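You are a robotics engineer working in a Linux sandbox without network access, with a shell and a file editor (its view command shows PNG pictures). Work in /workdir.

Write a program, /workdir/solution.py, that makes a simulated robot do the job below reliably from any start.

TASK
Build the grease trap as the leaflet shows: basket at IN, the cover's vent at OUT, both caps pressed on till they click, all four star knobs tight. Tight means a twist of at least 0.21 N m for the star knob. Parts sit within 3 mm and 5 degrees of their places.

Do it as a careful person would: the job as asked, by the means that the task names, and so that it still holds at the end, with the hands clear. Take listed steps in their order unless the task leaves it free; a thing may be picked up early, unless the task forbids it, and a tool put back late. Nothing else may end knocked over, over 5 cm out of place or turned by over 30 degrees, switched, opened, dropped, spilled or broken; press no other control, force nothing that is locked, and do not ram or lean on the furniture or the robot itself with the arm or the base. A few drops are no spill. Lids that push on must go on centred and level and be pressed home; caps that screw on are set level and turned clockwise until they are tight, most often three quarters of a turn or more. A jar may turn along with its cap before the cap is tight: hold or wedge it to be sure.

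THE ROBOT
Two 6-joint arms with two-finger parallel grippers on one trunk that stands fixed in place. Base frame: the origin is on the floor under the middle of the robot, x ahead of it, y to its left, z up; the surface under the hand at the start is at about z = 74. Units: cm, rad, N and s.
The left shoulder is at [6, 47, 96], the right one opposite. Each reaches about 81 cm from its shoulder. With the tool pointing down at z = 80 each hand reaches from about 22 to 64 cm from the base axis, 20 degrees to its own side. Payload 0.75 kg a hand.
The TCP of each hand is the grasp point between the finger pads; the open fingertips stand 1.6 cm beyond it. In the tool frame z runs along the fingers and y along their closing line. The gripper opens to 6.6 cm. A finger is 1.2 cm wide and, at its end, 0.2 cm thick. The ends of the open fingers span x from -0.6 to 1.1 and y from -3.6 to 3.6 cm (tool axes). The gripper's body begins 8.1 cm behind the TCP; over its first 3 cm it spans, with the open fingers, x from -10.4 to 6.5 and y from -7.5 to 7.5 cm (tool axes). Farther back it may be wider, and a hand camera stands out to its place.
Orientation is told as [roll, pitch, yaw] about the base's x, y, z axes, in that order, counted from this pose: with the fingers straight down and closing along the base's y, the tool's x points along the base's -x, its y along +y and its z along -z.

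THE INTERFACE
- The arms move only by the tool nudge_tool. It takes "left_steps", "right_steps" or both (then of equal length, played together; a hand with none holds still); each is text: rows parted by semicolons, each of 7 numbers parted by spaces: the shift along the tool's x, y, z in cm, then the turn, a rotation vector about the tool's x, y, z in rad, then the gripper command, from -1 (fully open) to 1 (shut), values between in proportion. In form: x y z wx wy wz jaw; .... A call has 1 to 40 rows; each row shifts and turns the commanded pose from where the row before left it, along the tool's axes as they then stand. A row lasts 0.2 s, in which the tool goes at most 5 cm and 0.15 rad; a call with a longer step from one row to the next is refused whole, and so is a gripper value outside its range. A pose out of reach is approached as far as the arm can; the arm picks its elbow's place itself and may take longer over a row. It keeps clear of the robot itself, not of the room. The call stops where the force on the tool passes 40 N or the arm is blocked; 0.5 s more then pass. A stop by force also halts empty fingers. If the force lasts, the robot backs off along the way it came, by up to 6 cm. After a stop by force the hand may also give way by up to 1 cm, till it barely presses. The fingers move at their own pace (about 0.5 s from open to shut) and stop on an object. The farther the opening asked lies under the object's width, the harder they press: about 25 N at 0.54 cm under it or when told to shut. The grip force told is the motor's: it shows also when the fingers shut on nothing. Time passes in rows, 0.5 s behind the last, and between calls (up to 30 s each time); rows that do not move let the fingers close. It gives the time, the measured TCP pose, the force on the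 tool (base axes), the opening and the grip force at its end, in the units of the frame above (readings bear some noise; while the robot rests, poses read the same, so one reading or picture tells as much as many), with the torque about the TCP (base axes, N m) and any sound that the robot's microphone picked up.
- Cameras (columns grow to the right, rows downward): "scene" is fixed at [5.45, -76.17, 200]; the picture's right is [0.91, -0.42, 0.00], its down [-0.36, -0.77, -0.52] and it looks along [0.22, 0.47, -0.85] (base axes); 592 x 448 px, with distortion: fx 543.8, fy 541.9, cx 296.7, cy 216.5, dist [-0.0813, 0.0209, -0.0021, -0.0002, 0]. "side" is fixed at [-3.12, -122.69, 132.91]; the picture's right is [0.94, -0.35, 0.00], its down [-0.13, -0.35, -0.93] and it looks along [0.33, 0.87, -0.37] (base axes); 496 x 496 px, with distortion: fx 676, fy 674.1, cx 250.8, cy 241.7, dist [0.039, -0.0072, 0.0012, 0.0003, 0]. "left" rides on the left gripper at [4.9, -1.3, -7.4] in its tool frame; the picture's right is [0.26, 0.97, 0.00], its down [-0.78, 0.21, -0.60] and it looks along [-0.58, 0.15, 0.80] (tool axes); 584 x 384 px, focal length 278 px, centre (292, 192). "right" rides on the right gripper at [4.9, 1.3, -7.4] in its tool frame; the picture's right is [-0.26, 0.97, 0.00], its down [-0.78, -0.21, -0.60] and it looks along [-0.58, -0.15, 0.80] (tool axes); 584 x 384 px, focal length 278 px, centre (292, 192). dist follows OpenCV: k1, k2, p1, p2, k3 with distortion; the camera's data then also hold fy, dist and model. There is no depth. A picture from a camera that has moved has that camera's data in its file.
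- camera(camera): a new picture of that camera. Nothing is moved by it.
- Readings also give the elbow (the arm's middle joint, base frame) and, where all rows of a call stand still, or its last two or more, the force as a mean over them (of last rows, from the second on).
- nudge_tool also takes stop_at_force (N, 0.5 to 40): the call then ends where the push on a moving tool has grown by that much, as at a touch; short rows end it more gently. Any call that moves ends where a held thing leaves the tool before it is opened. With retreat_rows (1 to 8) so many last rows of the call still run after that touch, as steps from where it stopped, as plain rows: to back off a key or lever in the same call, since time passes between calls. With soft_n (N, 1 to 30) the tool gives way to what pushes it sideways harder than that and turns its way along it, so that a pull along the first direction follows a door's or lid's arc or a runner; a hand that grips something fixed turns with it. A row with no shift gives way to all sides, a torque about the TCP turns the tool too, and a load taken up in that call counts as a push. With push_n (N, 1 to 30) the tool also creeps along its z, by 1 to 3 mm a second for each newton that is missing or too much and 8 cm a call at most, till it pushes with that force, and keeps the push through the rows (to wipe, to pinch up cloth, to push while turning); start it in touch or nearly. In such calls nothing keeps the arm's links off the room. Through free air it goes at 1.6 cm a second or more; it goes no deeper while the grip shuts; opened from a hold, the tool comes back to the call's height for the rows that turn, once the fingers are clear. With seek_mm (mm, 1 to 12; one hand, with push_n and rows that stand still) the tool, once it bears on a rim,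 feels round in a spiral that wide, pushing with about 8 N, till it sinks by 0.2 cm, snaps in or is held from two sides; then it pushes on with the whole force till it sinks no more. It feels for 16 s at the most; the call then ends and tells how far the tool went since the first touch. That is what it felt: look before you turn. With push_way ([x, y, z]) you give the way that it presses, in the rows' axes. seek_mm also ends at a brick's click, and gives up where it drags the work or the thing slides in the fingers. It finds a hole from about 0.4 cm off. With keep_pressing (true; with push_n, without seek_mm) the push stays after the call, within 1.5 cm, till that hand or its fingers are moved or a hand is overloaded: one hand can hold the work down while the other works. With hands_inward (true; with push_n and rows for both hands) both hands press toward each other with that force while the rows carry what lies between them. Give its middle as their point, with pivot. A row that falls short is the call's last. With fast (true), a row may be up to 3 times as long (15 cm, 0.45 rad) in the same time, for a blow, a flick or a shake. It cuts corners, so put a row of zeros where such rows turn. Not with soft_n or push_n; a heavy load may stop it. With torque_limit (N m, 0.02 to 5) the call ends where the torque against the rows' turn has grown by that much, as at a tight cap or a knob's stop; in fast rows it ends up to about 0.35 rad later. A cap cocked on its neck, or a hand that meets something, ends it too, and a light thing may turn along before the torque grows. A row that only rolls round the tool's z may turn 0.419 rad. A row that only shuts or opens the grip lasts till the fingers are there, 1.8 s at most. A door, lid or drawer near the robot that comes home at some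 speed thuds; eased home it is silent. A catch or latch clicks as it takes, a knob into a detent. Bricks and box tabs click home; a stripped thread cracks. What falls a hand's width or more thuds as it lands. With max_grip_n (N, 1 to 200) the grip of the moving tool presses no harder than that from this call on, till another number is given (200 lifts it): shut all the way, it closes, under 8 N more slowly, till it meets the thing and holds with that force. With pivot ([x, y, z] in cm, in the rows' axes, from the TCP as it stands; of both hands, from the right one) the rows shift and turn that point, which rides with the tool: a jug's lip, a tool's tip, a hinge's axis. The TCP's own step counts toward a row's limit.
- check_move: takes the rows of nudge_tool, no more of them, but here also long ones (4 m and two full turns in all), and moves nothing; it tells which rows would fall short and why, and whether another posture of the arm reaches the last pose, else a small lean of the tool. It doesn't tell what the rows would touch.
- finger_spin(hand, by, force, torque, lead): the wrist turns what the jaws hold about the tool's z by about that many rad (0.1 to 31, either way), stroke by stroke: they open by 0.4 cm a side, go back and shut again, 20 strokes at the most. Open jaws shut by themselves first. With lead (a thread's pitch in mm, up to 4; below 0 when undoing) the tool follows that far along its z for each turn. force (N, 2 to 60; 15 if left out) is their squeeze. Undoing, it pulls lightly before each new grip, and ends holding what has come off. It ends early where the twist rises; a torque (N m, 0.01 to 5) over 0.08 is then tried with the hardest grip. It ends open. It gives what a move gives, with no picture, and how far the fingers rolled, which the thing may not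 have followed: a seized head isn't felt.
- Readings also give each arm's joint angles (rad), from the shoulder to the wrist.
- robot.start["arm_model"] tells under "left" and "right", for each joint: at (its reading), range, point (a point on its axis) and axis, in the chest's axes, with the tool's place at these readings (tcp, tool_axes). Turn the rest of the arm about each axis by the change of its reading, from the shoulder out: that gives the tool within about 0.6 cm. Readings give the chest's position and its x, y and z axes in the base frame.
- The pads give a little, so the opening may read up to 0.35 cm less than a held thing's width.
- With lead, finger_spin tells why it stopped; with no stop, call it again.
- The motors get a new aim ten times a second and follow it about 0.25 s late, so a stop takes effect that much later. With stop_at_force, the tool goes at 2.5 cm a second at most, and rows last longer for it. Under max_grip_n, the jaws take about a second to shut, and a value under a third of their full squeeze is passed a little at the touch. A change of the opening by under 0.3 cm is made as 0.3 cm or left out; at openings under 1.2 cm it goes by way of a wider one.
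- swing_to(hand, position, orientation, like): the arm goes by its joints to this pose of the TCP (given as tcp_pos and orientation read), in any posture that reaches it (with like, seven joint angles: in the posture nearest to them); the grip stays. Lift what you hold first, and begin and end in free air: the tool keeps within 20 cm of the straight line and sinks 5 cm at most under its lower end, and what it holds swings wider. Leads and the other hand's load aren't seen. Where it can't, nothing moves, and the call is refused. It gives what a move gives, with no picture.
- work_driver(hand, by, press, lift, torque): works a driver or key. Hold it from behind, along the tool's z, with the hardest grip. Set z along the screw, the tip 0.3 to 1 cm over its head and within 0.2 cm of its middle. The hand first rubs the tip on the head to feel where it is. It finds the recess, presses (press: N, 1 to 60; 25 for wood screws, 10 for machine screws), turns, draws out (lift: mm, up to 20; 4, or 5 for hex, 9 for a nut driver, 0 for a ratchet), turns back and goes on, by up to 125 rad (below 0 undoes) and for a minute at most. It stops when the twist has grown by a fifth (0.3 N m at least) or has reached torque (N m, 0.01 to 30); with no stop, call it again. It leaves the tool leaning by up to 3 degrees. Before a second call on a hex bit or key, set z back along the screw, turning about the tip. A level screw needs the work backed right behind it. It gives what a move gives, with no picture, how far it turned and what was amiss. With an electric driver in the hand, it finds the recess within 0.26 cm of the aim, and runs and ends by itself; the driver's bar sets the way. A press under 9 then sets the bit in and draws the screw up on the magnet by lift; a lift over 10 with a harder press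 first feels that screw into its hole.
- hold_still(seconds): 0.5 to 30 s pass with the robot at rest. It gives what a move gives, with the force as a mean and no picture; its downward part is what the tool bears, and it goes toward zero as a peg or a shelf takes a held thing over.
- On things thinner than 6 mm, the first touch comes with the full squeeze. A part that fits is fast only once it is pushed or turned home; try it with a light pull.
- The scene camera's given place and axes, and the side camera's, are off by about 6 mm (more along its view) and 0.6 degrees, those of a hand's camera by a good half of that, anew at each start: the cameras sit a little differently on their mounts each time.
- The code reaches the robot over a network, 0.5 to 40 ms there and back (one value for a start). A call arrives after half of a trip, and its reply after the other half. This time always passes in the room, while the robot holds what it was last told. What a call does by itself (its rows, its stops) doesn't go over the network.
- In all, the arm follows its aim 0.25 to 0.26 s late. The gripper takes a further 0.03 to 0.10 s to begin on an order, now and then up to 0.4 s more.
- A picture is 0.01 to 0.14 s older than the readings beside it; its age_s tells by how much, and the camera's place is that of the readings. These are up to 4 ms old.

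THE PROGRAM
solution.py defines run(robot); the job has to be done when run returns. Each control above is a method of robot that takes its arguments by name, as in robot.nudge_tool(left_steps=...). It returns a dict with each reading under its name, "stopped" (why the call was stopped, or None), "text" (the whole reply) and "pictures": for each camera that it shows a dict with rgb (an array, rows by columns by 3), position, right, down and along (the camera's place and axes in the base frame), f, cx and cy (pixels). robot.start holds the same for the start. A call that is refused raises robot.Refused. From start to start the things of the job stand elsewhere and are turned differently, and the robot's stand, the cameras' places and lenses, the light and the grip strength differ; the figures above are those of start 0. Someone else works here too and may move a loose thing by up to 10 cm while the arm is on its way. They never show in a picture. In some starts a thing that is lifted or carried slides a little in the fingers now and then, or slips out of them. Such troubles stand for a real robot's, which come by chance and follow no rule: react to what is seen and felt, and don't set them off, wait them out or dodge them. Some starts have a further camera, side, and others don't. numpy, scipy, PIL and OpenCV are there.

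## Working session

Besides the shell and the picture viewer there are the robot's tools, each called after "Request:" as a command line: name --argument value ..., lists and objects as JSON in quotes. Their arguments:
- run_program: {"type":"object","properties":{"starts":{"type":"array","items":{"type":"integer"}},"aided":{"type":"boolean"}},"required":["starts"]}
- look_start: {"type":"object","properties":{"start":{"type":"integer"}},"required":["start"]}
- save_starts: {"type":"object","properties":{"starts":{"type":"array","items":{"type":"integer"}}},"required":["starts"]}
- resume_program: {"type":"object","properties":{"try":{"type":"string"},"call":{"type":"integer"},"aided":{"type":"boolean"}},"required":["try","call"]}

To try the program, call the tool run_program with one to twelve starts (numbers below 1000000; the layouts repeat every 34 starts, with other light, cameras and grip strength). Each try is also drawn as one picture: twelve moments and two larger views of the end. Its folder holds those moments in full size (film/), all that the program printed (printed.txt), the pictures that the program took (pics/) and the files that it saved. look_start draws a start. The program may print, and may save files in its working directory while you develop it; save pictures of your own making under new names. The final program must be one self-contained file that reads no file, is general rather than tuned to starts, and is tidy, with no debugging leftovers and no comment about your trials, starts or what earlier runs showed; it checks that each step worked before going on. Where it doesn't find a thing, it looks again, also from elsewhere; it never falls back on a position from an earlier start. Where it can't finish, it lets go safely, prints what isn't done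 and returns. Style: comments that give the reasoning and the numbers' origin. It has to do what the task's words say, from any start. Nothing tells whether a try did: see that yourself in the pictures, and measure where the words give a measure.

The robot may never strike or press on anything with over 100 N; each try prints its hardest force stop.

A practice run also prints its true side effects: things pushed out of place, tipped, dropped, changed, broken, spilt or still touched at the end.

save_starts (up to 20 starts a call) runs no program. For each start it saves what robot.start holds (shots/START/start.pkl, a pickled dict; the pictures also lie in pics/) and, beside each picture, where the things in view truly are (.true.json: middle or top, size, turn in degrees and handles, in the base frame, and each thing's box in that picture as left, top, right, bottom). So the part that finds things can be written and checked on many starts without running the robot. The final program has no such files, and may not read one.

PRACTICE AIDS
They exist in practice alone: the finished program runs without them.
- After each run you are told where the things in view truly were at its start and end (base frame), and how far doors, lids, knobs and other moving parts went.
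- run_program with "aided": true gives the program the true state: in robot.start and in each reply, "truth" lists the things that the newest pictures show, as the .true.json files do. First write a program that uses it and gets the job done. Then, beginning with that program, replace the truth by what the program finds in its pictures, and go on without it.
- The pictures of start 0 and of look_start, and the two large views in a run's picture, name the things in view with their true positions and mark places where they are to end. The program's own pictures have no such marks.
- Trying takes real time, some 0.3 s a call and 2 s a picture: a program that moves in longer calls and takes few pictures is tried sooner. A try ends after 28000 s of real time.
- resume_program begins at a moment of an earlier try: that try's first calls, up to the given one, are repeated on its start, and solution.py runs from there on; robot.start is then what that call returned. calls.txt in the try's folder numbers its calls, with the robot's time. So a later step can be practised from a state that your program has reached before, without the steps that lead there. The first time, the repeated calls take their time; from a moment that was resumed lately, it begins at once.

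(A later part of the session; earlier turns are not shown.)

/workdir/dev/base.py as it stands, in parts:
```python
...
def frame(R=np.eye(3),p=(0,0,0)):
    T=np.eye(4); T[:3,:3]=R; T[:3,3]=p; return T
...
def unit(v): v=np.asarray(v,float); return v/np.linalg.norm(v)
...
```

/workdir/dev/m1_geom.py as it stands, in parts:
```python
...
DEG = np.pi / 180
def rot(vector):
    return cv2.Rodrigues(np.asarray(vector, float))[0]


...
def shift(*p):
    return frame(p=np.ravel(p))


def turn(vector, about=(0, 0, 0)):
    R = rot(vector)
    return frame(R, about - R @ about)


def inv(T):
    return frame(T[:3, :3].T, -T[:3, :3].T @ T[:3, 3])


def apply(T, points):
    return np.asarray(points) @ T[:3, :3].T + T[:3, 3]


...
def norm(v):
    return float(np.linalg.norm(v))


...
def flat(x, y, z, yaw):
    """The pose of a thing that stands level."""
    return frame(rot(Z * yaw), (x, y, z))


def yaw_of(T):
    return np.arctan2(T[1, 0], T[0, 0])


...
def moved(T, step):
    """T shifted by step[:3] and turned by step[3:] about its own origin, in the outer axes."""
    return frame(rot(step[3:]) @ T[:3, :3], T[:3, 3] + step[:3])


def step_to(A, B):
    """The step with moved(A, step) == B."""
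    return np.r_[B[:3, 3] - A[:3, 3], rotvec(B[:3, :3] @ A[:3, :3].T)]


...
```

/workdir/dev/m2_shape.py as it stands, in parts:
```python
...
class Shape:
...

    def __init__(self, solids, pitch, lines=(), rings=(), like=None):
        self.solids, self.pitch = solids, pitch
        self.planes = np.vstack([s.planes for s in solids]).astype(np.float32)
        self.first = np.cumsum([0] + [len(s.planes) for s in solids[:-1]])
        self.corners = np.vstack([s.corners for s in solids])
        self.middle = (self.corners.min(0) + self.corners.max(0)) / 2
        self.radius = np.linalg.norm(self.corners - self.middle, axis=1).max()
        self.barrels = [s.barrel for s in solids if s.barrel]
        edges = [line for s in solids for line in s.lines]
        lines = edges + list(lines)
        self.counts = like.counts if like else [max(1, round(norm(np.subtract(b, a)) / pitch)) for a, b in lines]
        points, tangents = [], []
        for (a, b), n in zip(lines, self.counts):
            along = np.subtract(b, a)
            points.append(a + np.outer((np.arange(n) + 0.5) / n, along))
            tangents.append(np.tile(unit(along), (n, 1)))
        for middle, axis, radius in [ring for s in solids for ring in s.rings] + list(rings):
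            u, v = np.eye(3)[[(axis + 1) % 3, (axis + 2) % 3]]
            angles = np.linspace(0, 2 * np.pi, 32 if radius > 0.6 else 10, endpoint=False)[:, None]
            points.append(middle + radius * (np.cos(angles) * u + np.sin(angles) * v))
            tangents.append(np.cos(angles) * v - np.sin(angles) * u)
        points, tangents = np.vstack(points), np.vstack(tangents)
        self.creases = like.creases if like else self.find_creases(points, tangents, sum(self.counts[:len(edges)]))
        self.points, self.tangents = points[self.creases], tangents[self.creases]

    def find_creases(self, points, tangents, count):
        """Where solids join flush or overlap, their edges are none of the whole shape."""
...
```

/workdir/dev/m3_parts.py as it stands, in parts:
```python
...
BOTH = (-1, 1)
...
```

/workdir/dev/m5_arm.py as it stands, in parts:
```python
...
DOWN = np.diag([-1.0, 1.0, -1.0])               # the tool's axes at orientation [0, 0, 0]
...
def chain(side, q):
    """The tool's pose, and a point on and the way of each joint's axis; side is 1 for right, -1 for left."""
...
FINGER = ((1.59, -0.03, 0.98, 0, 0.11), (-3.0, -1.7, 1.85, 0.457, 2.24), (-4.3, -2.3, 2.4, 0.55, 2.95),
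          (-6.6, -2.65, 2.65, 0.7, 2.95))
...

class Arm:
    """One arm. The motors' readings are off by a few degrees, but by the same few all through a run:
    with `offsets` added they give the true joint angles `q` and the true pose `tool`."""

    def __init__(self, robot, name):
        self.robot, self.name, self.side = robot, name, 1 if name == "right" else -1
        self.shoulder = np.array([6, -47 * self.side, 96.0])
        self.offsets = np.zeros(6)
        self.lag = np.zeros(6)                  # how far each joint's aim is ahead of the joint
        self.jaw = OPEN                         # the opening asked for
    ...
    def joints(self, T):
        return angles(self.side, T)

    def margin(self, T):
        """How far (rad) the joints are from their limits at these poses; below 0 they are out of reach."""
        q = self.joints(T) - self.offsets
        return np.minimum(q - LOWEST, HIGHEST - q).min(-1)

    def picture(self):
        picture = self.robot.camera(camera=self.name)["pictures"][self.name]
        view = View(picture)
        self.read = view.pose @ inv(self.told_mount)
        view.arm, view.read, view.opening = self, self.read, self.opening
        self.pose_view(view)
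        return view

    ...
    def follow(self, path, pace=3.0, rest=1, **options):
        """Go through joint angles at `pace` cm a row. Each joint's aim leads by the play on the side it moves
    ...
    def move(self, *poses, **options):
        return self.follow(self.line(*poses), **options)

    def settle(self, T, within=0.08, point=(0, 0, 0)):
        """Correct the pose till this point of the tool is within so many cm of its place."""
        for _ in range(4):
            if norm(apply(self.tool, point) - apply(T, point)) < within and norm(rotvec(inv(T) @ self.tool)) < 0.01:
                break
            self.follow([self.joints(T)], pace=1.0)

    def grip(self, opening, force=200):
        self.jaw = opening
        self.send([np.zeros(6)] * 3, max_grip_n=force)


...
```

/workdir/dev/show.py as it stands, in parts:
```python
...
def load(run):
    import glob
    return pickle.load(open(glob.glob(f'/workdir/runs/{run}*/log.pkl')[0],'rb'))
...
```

View /workdir/tmp/a.png

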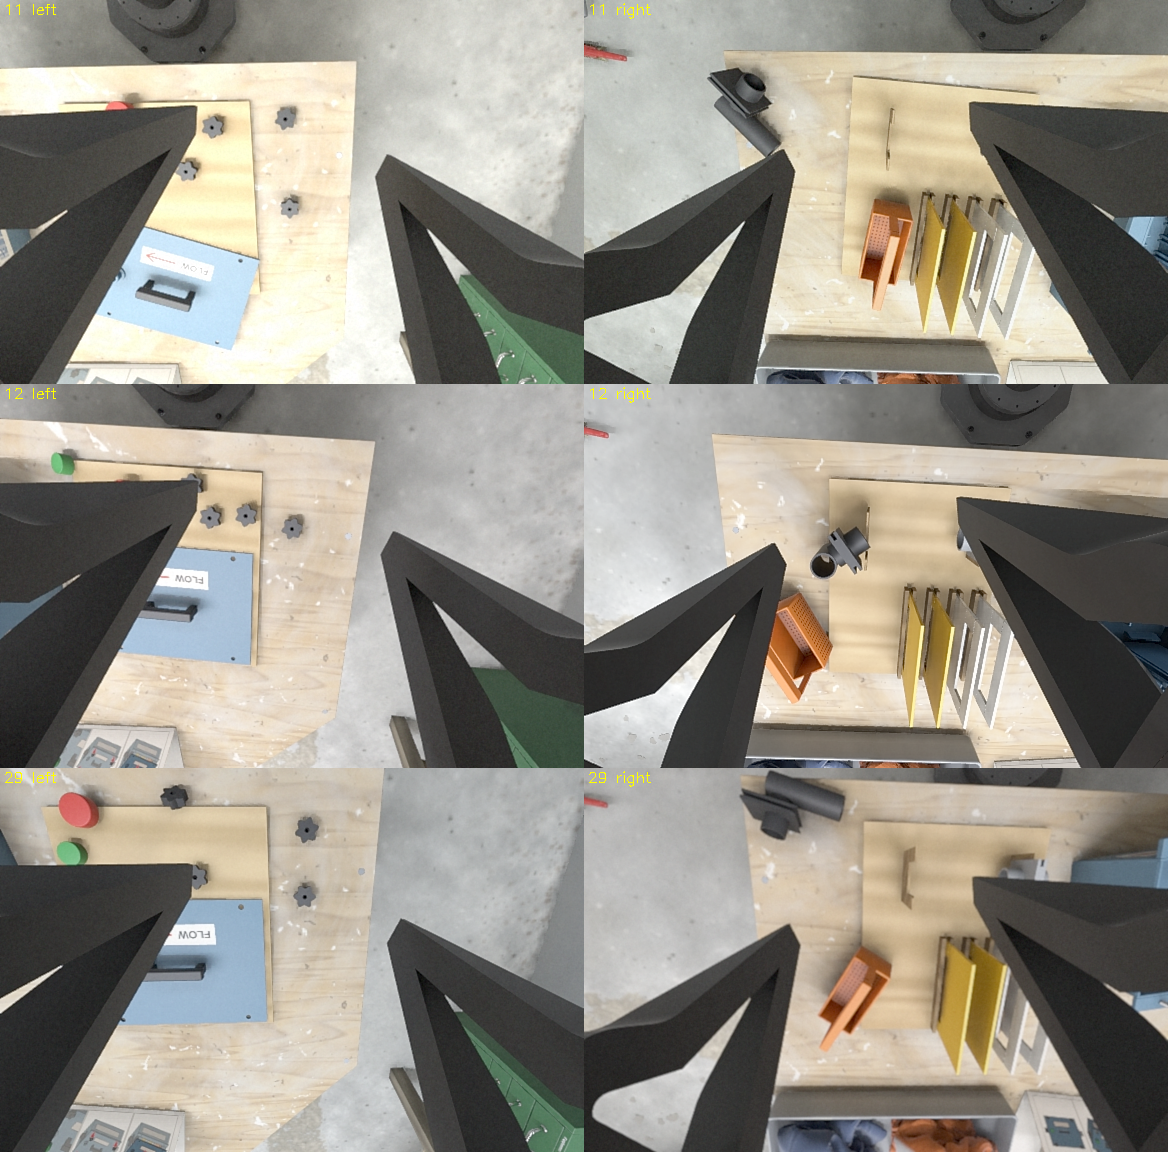

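View /workdir/start0/pics/000_scene.png

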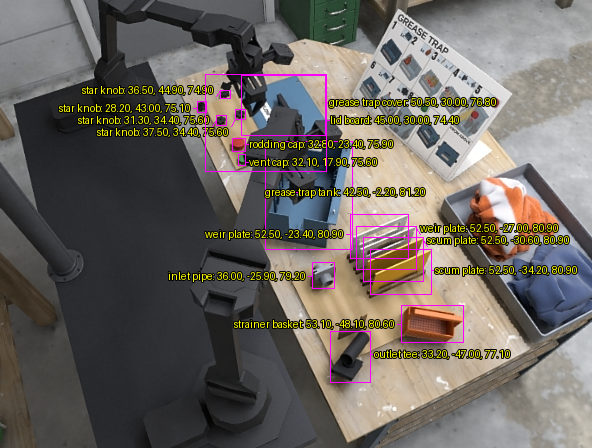

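```bash
cd /workdir; grep -n "OFF16" -A4 dev/parts0.py | head -30; grep -n "def mounts" -A14 dev/parts0.py; cat > tmp/tab3.py <<'E'
import pickle,json,glob,numpy as np
for s in range(34):
    th={}
    for f in glob.glob(f'/workdir/shots/{s}/pics/*.true.json'):
        for t in json.load(open(f))['things']:
            th[(t['name'],tuple(t['centre']))]=t
    def g(n): return [t for k,t in th.items() if k[0]==n]
    def f(t): return f"({t['centre'][0]:.0f},{t['centre'][1]:.0f},{t['centre'][2]:.1f} y{t['yaw']:.0f} t{t['tilt']})"
    print(s,'tank',*map(f,g('grease trap tank')),'bask',*map(f,g('strainer basket')),'tee',*map(f,g('outlet tee')),'inl',*map(f,g('inlet pipe')),'cov',*map(f,g('grease trap cover')))
E
python tmp/tab3.py
```

```text
92:OFF16=dict(right=np.array([-1.56,-0.22,0.46,4.84,-0.31,-3.28])*DEG,left=np.array([0.82,-0.25,0.85,-1.1,-2.12,-3.77])*DEG)
93-def cview(d,MT):
94-    import base
95-    v=hview(d,MT); h=d['cam']
96-    if h in MT:
97:        q=base.ik(h,v.tool); q[[0,1,3,4,5,6]]+=OFF16[h]; v.tool=base.fk(h,q); v.pose=v.tool@MT[h]
98-    return v
99-FIT=dict(w=2.6,h=6.4,t=0.55,g=0.22,cw=1.8,cz=0.6,pz=2.75,r=1.6,b=1.35,sl=2.6,li=0.5,lt=0.08)
100-def slide(p,z0=0):
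101-    S=[box(-p.g,p.g,-p.cw,p.cw,z0+p.cz,z0+p.h)]
52:def mounts(L,idx):
53-    import base
54-    from m4_vision import View,fit,refine
55-    out={}
56-    for h in('left','right'):
57-        d=[L[i] for i in idx if L[i]['cam']==h][0]
58-        M=base.cam_in_tool(h); f=fit(fingers(FING,arg=d['r'][h+'_opening']),np.eye(4),spread(.3,.3,.35,.35),[View(d,M)]); out[h]=inv(f.pose)@M
59-    return out
60-def hview(d,MT):
61-    import base
62-    from m4_vision import View
63-    v=View(d); h=d['cam']
64-    if h in MT:
65-        tool=v.pose@inv(base.cam_in_tool(h)); v.pose=tool@MT[h]; v.tool=tool; mask(v,tool,d['r'][h+'_opening'])
66-    return v
0 tank (42,-2,81.2 y-126 t0) bask (53,-48,80.6 y-124 t8) tee (33,-47,77.1 y-124 t61) inl (36,-26,79.2 y-90 t0) cov (50,30,76.8 y-90 t0)
1 tank (50,-3,81.2 y-1 t0) bask (71,-50,79.9 y-91 t0) tee (58,-51,76.8 y45 t58) inl (46,-26,79.2 y-90 t0) cov (68,33,76.8 y-19 t0)
2 tank (51,-7,81.2 y-140 t0) bask (61,-56,79.9 y88 t0) tee (35,-42,77.1 y168 t60) inl (42,-30,79.2 y-92 t0) cov (59,25,76.8 y-176 t0)
3 tank (47,6,81.2 y-2 t0) bask (54,-41,80.7 y166 t0) tee (31,-47,76.8 y169 t58) inl (34,-20,79.2 y-91 t0) cov (50,35,76.8 y-90 t0)
4 tank (53,-3,81.2 y-105 t0) bask (64,-44,80.7 y94 t0) tee (33,-55,76.8 y-114 t58) inl (42,-26,79.2 y-90 t0) cov (66,28,76.8 y92 t0)
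5 tank (44,-4,81.2 y-95 t0) bask (56,-50,80.4 y-69 t7) tee (33,-57,76.3 y-2 t90) inl (37,-26,79.2 y-90 t0) cov (57,31,76.8 y44 t0)
6 tank (55,-7,81.2 y106 t0) bask (60,-59,79.9 y108 t0) tee (45,-42,77.6 y-122 t58) inl (46,-31,79.2 y-90 t0) cov (63,29,76.8 y89 t0)
7 tank (53,-7,81.2 y119 t0) bask (58,-50,80.7 y-154 t0) tee (48,-51,77.1 y-51 t60) inl (46,-31,79.2 y-90 t0) cov (60,25,76.8 y-90 t0)
8 tank (55,-7,81.2 y-72 t0) bask (69,-56,80.3 y-105 t6) tee (39,-39,77.1 y118 t60) inl (46,-32,79.2 y-88 t0) cov (68,25,76.8 y-24 t0)
9 tank (41,-3,81.2 y170 t0) bask (59,-45,80.7 y-51 t0) tee (28,-45,76.8 y100 t58) inl (36,-26,79.2 y-90 t0) cov (50,29,76.8 y-92 t0)
10 tank (48,7,81.2 y86 t0) bask (61,-38,80.6 y37 t7) tee (33,-38,77.1 y-50 t60) inl (36,-16,79.2 y-90 t0) cov (50,40,76.8 y-90 t0)
11 tank (59,-8,81.2 y1 t0) bask (61,-45,80.7 y79 t0) tee (42,-64,76.3 y132 t90) inl (46,-30,79.2 y-94 t0) cov (70,24,76.8 y-108 t0)
12 tank (55,-8,81.2 y-92 t0) bask (62,-57,80.3 y-60 t5) tee (48,-50,80.3 y126 t5) inl (46,-31,79.2 y-90 t0) cov (60,25,76.8 y-90 t0)
13 tank (48,-7,81.2 y-5 t0) bask (60,-48,80.7 y162 t0) tee (50,-50,77.7 y13 t54) inl (36,-30,79.2 y-91 t0) cov (50,25,76.8 y-92 t0)
14 tank (46,-2,81.2 y-102 t0) bask (65,-45,80.7 y-107 t0) tee (47,-53,76.8 y33 t58) inl (41,-25,79.2 y-91 t0) cov (60,29,76.8 y166 t0)
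15 tank (49,-4,81.2 y165 t0) bask (68,-42,80.6 y-102 t7) tee (50,-54,76.3 y-151 t90) inl (41,-26,79.2 y-90 t0) cov (55,29,76.8 y-92 t0)
16 tank (45,5,81.2 y-86 t0) bask (60,-36,80.7 y-142 t0) tee (29,-35,76.8 y92 t58) inl (36,-16,79.2 y-90 t0) cov (50,40,76.8 y-90 t0)
17 tank (50,-7,81.2 y-48 t0) bask (60,-57,79.9 y89 t0) tee (36,-62,76.8 y-89 t58) inl (36,-31,79.2 y-90 t0) cov (56,25,76.8 y3 t0)
18 tank (43,3,81.2 y113 t0) bask (62,-39,80.6 y-134 t7) tee (35,-30,77.7 y-4 t54) inl (36,-21,79.2 y-90 t0) cov (58,35,76.8 y168 t0)
19 tank (50,-4,81.2 y-1 t0) bask (71,-43,80.7 y-169 t0) tee (48,-36,77.6 y139 t58) inl (45,-28,79.2 y-85 t0) cov (70,33,76.8 y171 t0)
20 tank (52,-4,81.2 y25 t0) bask (61,-52,79.9 y-85 t0) tee (41,-50,76.8 y143 t58) inl (41,-26,79.2 y-90 t0) cov (53,31,76.8 y-87 t0)
21 tank (53,-0,81.2 y176 t0) bask (68,-46,80.4 y140 t12) tee (52,-40,77.7 y12 t54) inl (39,-26,79.2 y-89 t0) cov (60,30,76.8 y-64 t0)
22 tank (48,-8,81.2 y25 t0) bask (55,-57,80.3 y-122 t5) tee (30,-42,77.1 y-167 t61) inl (36,-31,79.2 y-90 t0) cov (54,24,76.8 y60 t0)
23 tank (49,-9,81.2 y21 t0) bask (57,-52,80.7 y-74 t0) tee (52,-62,76.3 y-148 t90) inl (41,-31,79.2 y-90 t0) cov (56,25,76.8 y-90 t0)
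24 tank (42,-8,81.2 y169 t0) bask (49,-54,80.4 y-80 t9) tee (39,-38,77.1 y-99 t90) inl (36,-31,79.2 y-90 t0) cov (50,25,76.8 y-90 t0)
25 tank (48,9,81.2 y87 t0) bask (51,-39,80.5 y-131 t7) tee (35,-24,77.7 y132 t54) inl (36,-16,79.2 y-90 t0) cov (50,40,76.8 y-90 t0)
26 tank (49,-0,81.2 y13 t0) bask (59,-41,80.7 y-153 t0) tee (34,-32,80.4 y-119 t1) inl (35,-21,79.2 y-92 t0) cov (52,39,76.8 y-88 t0)
27 tank (58,3,81.2 y111 t0) bask (60,-40,80.7 y71 t0) tee (40,-37,77.1 y152 t60) inl (48,-20,79.2 y-94 t0) cov (65,36,76.8 y1 t0)
28 tank (46,-9,81.2 y82 t0) bask (57,-47,80.7 y-139 t0) tee (40,-53,77.1 y-41 t60) inl (36,-31,79.2 y-90 t0) cov (50,25,76.8 y-90 t0)
29 tank (44,-2,81.2 y100 t0) bask (57,-48,80.6 y-120 t8) tee (33,-56,76.3 y-15 t90) inl (41,-26,79.2 y-90 t0) cov (56,30,76.8 y-90 t0)
30 tank (53,-2,81.2 y-27 t0) bask (60,-42,80.7 y114 t0) tee (41,-33,77.7 y90 t54) inl (46,-26,79.2 y-90 t0) cov (60,29,76.8 y-90 t0)
31 tank (54,-5,81.2 y-86 t0) bask (72,-43,80.5 y149 t6) tee (45,-55,76.3 y-42 t90) inl (45,-26,79.2 y-89 t0) cov (69,28,76.8 y107 t0)
32 tank (42,-8,81.2 y-27 t0) bask (49,-48,80.7 y-98 t0) tee (36,-51,77.7 y-25 t54) inl (36,-31,79.2 y-90 t0) cov (50,25,76.8 y-90 t0)
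33 tank (43,1,81.2 y32 t0) bask (50,-42,80.7 y127 t0) tee (34,-44,77.1 y-113 t60) inl (36,-21,79.2 y-90 t0) cov (50,35,76.8 y-90 t0)
```

```bash
cd /workdir; cat > dev/lab.py <<'E'
import sys,pickle
from m5_arm import *
np.set_printoptions(precision=2,suppress=True,linewidth=200)
OFF16=dict(right=np.array([-1.56,-0.22,0.46,4.84,-0.31,-3.28])*DEG,left=np.array([0.82,-0.25,0.85,-1.1,-2.12,-3.77])*DEG)
LOG=[]
def tpose(t,name):
    return flat(t['centre'][0],t['centre'][1],t['foot_top_z'][0],t['yaw']*DEG)
def truth(robot,name,cam='scene'):
    p=robot.camera(camera=cam)
    th=p['truth']; th=th['things'] if isinstance(th,dict) else th
    return [t for t in th if name in t['name']]
def down(p,yaw):
    return frame(rot(Z*yaw)@DOWN,p)
def jgo(a,T,pace=4.5):
    q=a.joints(T); a.follow(np.linspace(a.q,q,12)[1:],pace=pace)
def pic(robot,a,tag):
    c=a if isinstance(a,str) else a.name
    p=robot.camera(camera=c); d=dict(p['pictures'][c]); d.update(cam=c,tag=tag,truth=p.get('truth'))
    if not isinstance(a,str): d['r']={k:v for k,v in a.reply.items() if k not in('pictures','text')}
    LOG.append(d); pickle.dump(LOG,open('log.pkl','wb'))
E
cat > solution.py <<'E'
import sys; sys.path.insert(0,'/workdir/dev')
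from lab import *
def run(robot):
    sys.stdout=open('out.txt','w',buffering=1)
    A={h:Arm(robot,h) for h in('left','right')}
    for h in A: A[h].offsets=OFF16[h]
    a,l=A['right'],A['left']
    jgo(l,down((35,45,110),0))
    def tank():
        t=truth(robot,'tank')[0]; print('tank',t['centre'],t['yaw'],t['tilt']); return tpose(t,'')
    jgo(a,down((35,-35,110),0))
    K=tank()
    G=K@down((12.85,-4.6,11.0),np.pi/2)
    if a.margin(G)<a.margin(G@turn(Z*np.pi)): G=G@turn(Z*np.pi)
    print(a.margin(G),a.joints(G))
    a.jaw=2.5
    jgo(a,shift(0,0,8)@G); a.move(G); a.settle(G)
    print('free',robot.hold_still(seconds=1)['right_ft_force'])
    a.grip(0); print(a.opening,a.reply['right_gripper_force']); tank()
    rel=inv(K)@a.tool
    # drag toward the right shoulder
    for d,w in(((-4,0,0),0),((0,0,0),0.3),((0,0,0),0.3),((0,0,0),-0.3),((4,0,0),0),((0,-4,0),0),((0,0,0),-0.3),((0,0,0),-0.4),((0,0,0),-0.3)):
        K=moved(K,np.r_[d,0,0,w]); ok=a.move(K@rel,pace=1.5)
        print('want',K[:3,3],yaw_of(K)/DEG,ok,a.force,a.reply['right_torque'],step_to(K@rel,a.tool),a.opening); tank()
    for z in(1,2,3):
        a.move(shift(0,0,z)@K@rel,pace=1); print('lift',z,a.force,a.reply['right_torque'],step_to(K@rel,a.tool)); tank()
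    a.move(K@rel,pace=1); a.grip(2.5); a.move(shift(0,0,10)@a.tool); tank()
E
```

```text
(no output)
```

Request:
run_program --starts '[16]' --aided true

```text
start 16: the program ran to its end; ended at 41 s after 36 calls; force stops 0; side effects: none; picture: runs/012_start16/film.png
truly, at the start (base frame, cm): grease trap tank middle [44.8, 5.1, 81.2], turned -86.0 degrees; strainer basket middle [59.9, -35.8, 80.7], turned -142.0 degrees; weir plate middle [52.5, -13.4, 80.9], turned -90.0 degrees; scum plate middle [52.5, -20.6, 80.9], turned -90.0 degrees; weir plate middle [52.5, -17.0, 80.9], turned -90.0 degrees; scum plate middle [52.5, -24.2, 80.9], turned -90.0 degrees; inlet pipe middle [36.0, -15.9, 79.2], turned -90.0 degrees; outlet tee middle [28.8, -35.4, 76.8], turned 92.0 degrees; grease trap cover middle [50.5, 40.0, 76.8], turned -90.0 degrees; rodding cap middle [32.5, 35.5, 75.9], turned -180.0 degrees; star knob middle [36.3, 59.4, 74.8], turned -79.0 degrees; star knob middle [29.7, 58.6, 74.8], turned 66.0 degrees; star knob middle [36.6, 47.5, 75.6], turned 176.0 degrees; star knob middle [29.3, 44.1, 75.6], turned -38.0 degrees; vent cap middle [31.5, 28.4, 75.6], turned 179.0 degrees; lid board middle [45.0, 40.0, 74.4], turned -90.0 degrees
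truly, at the end (base frame, cm): grease trap tank middle [44.8, 0.9, 81.6], turned -127.0 degrees; strainer basket middle [61.1, -37.6, 80.7], turned -139.0 degrees; weir plate middle [52.3, -16.2, 80.9], turned -86.0 degrees; scum plate middle [52.7, -22.5, 80.9], turned -86.0 degrees; weir plate middle [52.5, -19.8, 80.9], turned -86.0 degrees; scum plate middle [52.9, -26.2, 80.9], turned -86.0 degrees; inlet pipe middle [36.0, -19.2, 79.2], turned -86.0 degrees; outlet tee middle [29.0, -37.3, 76.8], turned 79.0 degrees; grease trap cover middle [50.5, 40.0, 76.8], turned -90.0 degrees; rodding cap middle [32.5, 35.5, 75.9], turned -180.0 degrees; star knob middle [36.3, 59.4, 74.8], turned -79.0 degrees; star knob middle [29.7, 58.6, 74.8], turned 66.0 degrees; star knob middle [36.6, 47.5, 75.6], turned 176.0 degrees; star knob middle [29.3, 44.1, 75.6], turned -38.0 degrees; vent cap middle [31.5, 28.4, 75.6], turned 179.0 degrees; trap parts board middle [45.4, -26.7, 79.1], turned -86.0 degrees
```

```bash
cd /workdir; cat $(ls -d runs/* | tail -1)/out.txt
```

```text
tank [44.8, 5.1, 81.2] -86.0 0
0.4242949538642926 [0.84 0.71 1.19 0.   1.24 0.77]
free [0.2, 0.6, 3.1]
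0.27 28.3
tank [44.7, 4.9, 81.2] -86.0 0
want [40.8  5.1 74. ] -86.0 True [ 8.5  8.3 -2.4] [-0.03, 0.15, -0.19] [ 0.56 -0.3   0.01  0.   -0.   -0.02] 0.27
tank [41.7, 4.4, 81.2] -88.0 0
want [40.8  5.1 74. ] -68.81126614607531 True [-6.4 -6.6 -0.2] [0.1, -0.32, -0.33] [-0.36  0.25  0.01 -0.    0.01  0.01] 0.27
tank [40.4, 5.1, 81.2] -69.0 0
want [40.8  5.1 74. ] -51.622532292150616 True [-8.6 -7.9  0.9] [-0.11, 0.16, -0.35] [-0.39  0.39  0.01  0.   -0.    0.01] 0.27
tank [40.3, 5.3, 81.2] -51.0 0
want [40.8  5.1 74. ] -68.81126614607531 True [ 7.4  8.7 -1. ] [0.01, 0.01, 0.32] [ 0.12  0.07 -0.03 -0.   -0.    0.03] 0.27
tank [40.2, 4.9, 81.2] -66.0 0
want [44.8  5.1 74. ] -68.81126614607531 True [-8.8 -7.6  0.1] [0.21, -0.26, 0.29] [-0.61  0.14  0.02  0.    0.01  0.  ] 0.27
tank [43.8, 5.0, 81.2] -67.0 0
want [44.8  1.1 74. ] -68.81126614607531 True [ 6.  13.4 -2.1] [-0.23, 0.27, -0.19] [-0.5   1.02 -0.    0.01  0.   -0.  ] 0.27
tank [44.3, 1.9, 81.2] -69.0 0
want [44.8  1.1 74. ] -86.0 True [ 6.8  6.6 -1. ] [0.03, 0.09, 0.42] [ 0.87 -1.04 -0.02 -0.01 -0.01 -0.  ] 0.3
tank [45.3, 0.0, 81.2] -84.0 0
want [44.8  1.1 74. ] -108.91831180523293 True [ 6.1  7.4 -2.9] [-0.01, 0.15, 0.44] [ 0.19 -0.04 -0.   -0.01 -0.   -0.  ] 0.35
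tank [44.3, 1.4, 81.2] -105.0 0
want [44.8  1.1 74. ] -126.10704565915763 True [-3.2 -6.5  1. ] [0.0, -0.35, 0.46] [-0.11 -0.06  0.   -0.01  0.    0.  ] 0.35
tank [44.0, 1.8, 81.2] -121.0 0
lift 1 [ 0.3  4.2 -8.1] [0.1, 0.01, 0.26] [-0.22  0.04  0.33 -0.01  0.01 -0.  ]
tank [43.9, 1.8, 81.4] -121.0 1
lift 2 [-0.1  0.6 -9. ] [-0.13, 0.28, 0.19] [ 0.05 -0.42  1.63 -0.01  0.   -0.01]
tank [44.6, 0.4, 82.0] -125.0 3
lift 3 [  1.4   1.5 -11.5] [-0.3, 0.19, 0.15] [ 0.12 -0.19  2.97 -0.   -0.   -0.01]
tank [44.6, 0.4, 82.7] -126.0 6
tank [44.8, 0.9, 81.6] -127.0 2
```

```bash
cd /workdir
python - <<'E'
import re
s=open('/workdir/dev/m2_shape.py').read()
s=s.replace("def __init__(self, solids, pitch, lines=(), rings=(), like=None):","def __init__(self, solids, pitch, lines=(), rings=()):")
s=s.replace("self.counts = like.counts if like else [max(1, round(norm(np.subtract(b, a)) / pitch)) for a, b in lines]","counts = [max(1, round(norm(np.subtract(b, a)) / pitch)) for a, b in lines]")
s=s.replace("zip(lines, self.counts)","zip(lines, counts)")
s=s.replace("""        self.creases = like.creases if like else self.find_creases(points, tangents, sum(self.counts[:len(edges)]))
        self.points, self.tangents = points[self.creases], tangents[self.creases]""","""        creases = self.find_creases(points, tangents, sum(counts[:len(edges)]))
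        self.points, self.tangents = points[creases], tangents[creases]""")
s=s.replace("""        self.radius = np""","""        self.half = np.ptp(self.corners, axis=0) / 2
        self.radius = np""")
import shutil; shutil.copy('/workdir/dev/m2_shape.py','/workdir/tmp/m2_like.py')
open('/workdir/dev/m2_shape.py','w').write(s)
s=open('/workdir/dev/m5_arm.py').read()
s=s.replace('''class Arm:
''','''def finger_balls():
    """The shut fingers as balls (x, y, z, radius), as wide at their ends as the pads are."""
    balls, z = [], 1.5
    sections = np.array(FINGER)[::-1].T
    while z > -7.5:
        x0, x1, inner, outer = (np.interp(z, sections[0], column) for column in sections[1:])
        x0, x1, r = min(x0, -0.6), max(x1, 1.1), max(outer - inner, 0.2) / 2
        balls += [(x, s * (inner + r), z, r) for s in BOTH
                  for x in np.linspace(x0 + r, x1 - r, int((x1 - x0) / max(2 * r, 0.45)) + 1)]
        z -= max(1.5 * r, 0.35)
    return np.array(balls)


FINGER_BALLS = finger_balls()
# Behind the fingers: their rail, the camera, the bracket opposite it, and the wrist.
BODY_BALLS = np.array([(x, y, -10.0, 2.1) for x in (-1.3, 1.3) for y in np.linspace(-5.6, 5.6, 5)]
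                      + [(4.7, y, z, 2.1) for y in (-1.5, 1.5) for z in (-8.4, -11.0)]
                      + [(x, y, -11.0, 2.9) for x in (-7.7, -4.5) for y in (-2.2, 2.2)]
                      + [(0, 0, z, 4.0) for z in (-13.5, -17.0, -20.5)])


def hand_balls(opening):
    return np.vstack([FINGER_BALLS + np.outer(np.sign(FINGER_BALLS[:, 1]), [0, opening / 2, 0, 0]), BODY_BALLS])


def placed(balls, poses):
    """Balls at each of these poses: (..., balls, 4)."""
    points = balls[:, :3] @ np.swapaxes(poses[..., :3, :3], -1, -2) + poses[..., None, :3, 3]
    return np.concatenate([points, np.broadcast_to(balls[:, 3:], points.shape[:-1] + (1,))], -1)


class Arm:
''')
s=s.replace('''    def picture(self):
''','''    def viewpoints(self, spot, distance):
        """Tool poses in reach that show the spot in the free middle of the picture, from up to 60 degrees aside."""
        aim = turn(-0.2 * X) @ shift(-distance * Z) @ turn(-0.2 * X * 0) @ inv(self.mount)
        aim = shift(-distance * Z) @ turn(-0.2 * X) @ inv(self.mount)
        poses = np.array([frame(rot(lean * DEG * rot(Z * way) @ X) @ DOWN @ rot(Z * roll), spot) @ aim
                          for lean, ways in ((0, 1), (15, 6), (30, 12), (45, 16), (60, 16))
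                          for way in np.arange(ways) * 2 * np.pi / ways for roll in np.arange(16) * np.pi / 8])
        return poses[self.margin(poses) > 0.1]

    def picture(self):
''').replace("        aim = turn(-0.2 * X) @ shift(-distance * Z) @ turn(-0.2 * X * 0) @ inv(self.mount)\n","")
open('/workdir/dev/m5_arm.py','w').write(s)
E
cat > solution.py <<'E'
import sys; sys.path.insert(0,'/workdir/dev')
from lab import *
PARK=np.array([-0.9,-0.75,2.15,0,1.3,0])
def run(robot):
    sys.stdout=open('out.txt','w',buffering=1)
    A={h:Arm(robot,h) for h in('left','right')}
    def go(a,q): print(a.name,q,a.follow(np.linspace(a.q,q,12)[1:],pace=4.5),a.q-q)
    for a in A.values(): go(a,PARK)
    pic(robot,'scene','s')
    th=LOG[-1]['truth']; th=th['things'] if isinstance(th,dict) else th
    c=np.array([t for t in th if 'tank' in t['name']][0]['centre'])
    for h,a in A.items():
        s=a.side; used=[]
        for spot,dist,far in [(c,38,1)]*5+[(np.array([x,-s*y,75]),42,0) for x,y in((40,24),(62,30),(60,50),(38,50))]:
            P=a.viewpoints(spot,dist); B=placed(hand_balls(6.6),P); ok=((B[...,2]-B[...,3]).min(1)>96)&(B[...,0].max(1)<70)
            P=P[ok]; Q=a.joints(P); lean=np.arccos(-unit(spot-(P@a.mount)[:,:3,3])[:,2])
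            ok=(np.abs(Q[:,3])<1.3)&(np.abs(Q[:,5])<2.2)
            P,Q,lean=P[ok],Q[ok],lean[ok]
            if far and used: k=np.argmax(np.min([np.linalg.norm((Q-u)*[2,2,2,1,1.5,.7],axis=1) for u in used],0)-lean)
            else: k=np.argmin(2*lean+np.abs(Q[:,3])+0.3*np.abs(Q[:,5]))
            used.append(Q[k]); go(a,Q[k]); pic(robot,a,'tank' if far else 'side')
        go(a,PARK)
E
cd dev; python -c "
from lab import *
print(len(FINGER_BALLS),len(BODY_BALLS)); print(chain(1,np.array([-0.9,-0.75,2.15,0,1.3,0]))[:2])
# check aim direction
c=inv(shift(-30*Z)@turn(-0.2*X)); print(apply(c,[0,0,0]))
"
```

```text
70 21
(array([[ -0.56,   0.78,   0.27,  19.69],
       [  0.71,   0.62,  -0.33, -64.25],
       [ -0.43,   0.  ,  -0.9 , 109.02],
       [  0.  ,   0.  ,   0.  ,   1.  ]]), array([[  6.  , -47.  ,  96.  ],
       [  6.  , -47.  ,  96.  ],
       [ -4.  , -34.39, 122.  ],
       [ 14.37, -57.55, 127.1 ],
       [ 14.37, -57.55, 127.1 ],
       [ 14.37, -57.55, 127.1 ]]))
[ 0.   -5.96 29.4 ]
```

```bash
cd /workdir; sed -i 's/PARK=np.array(\[-0.9,-0.75,2.15,0,1.3,0\])/PARK=np.array([-0.9,-0.35,2.0,0,1.3,0])/' solution.py; grep PARK= solution.py
```

```text
PARK=np.array([-0.9,-0.35,2.0,0,1.3,0])
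```

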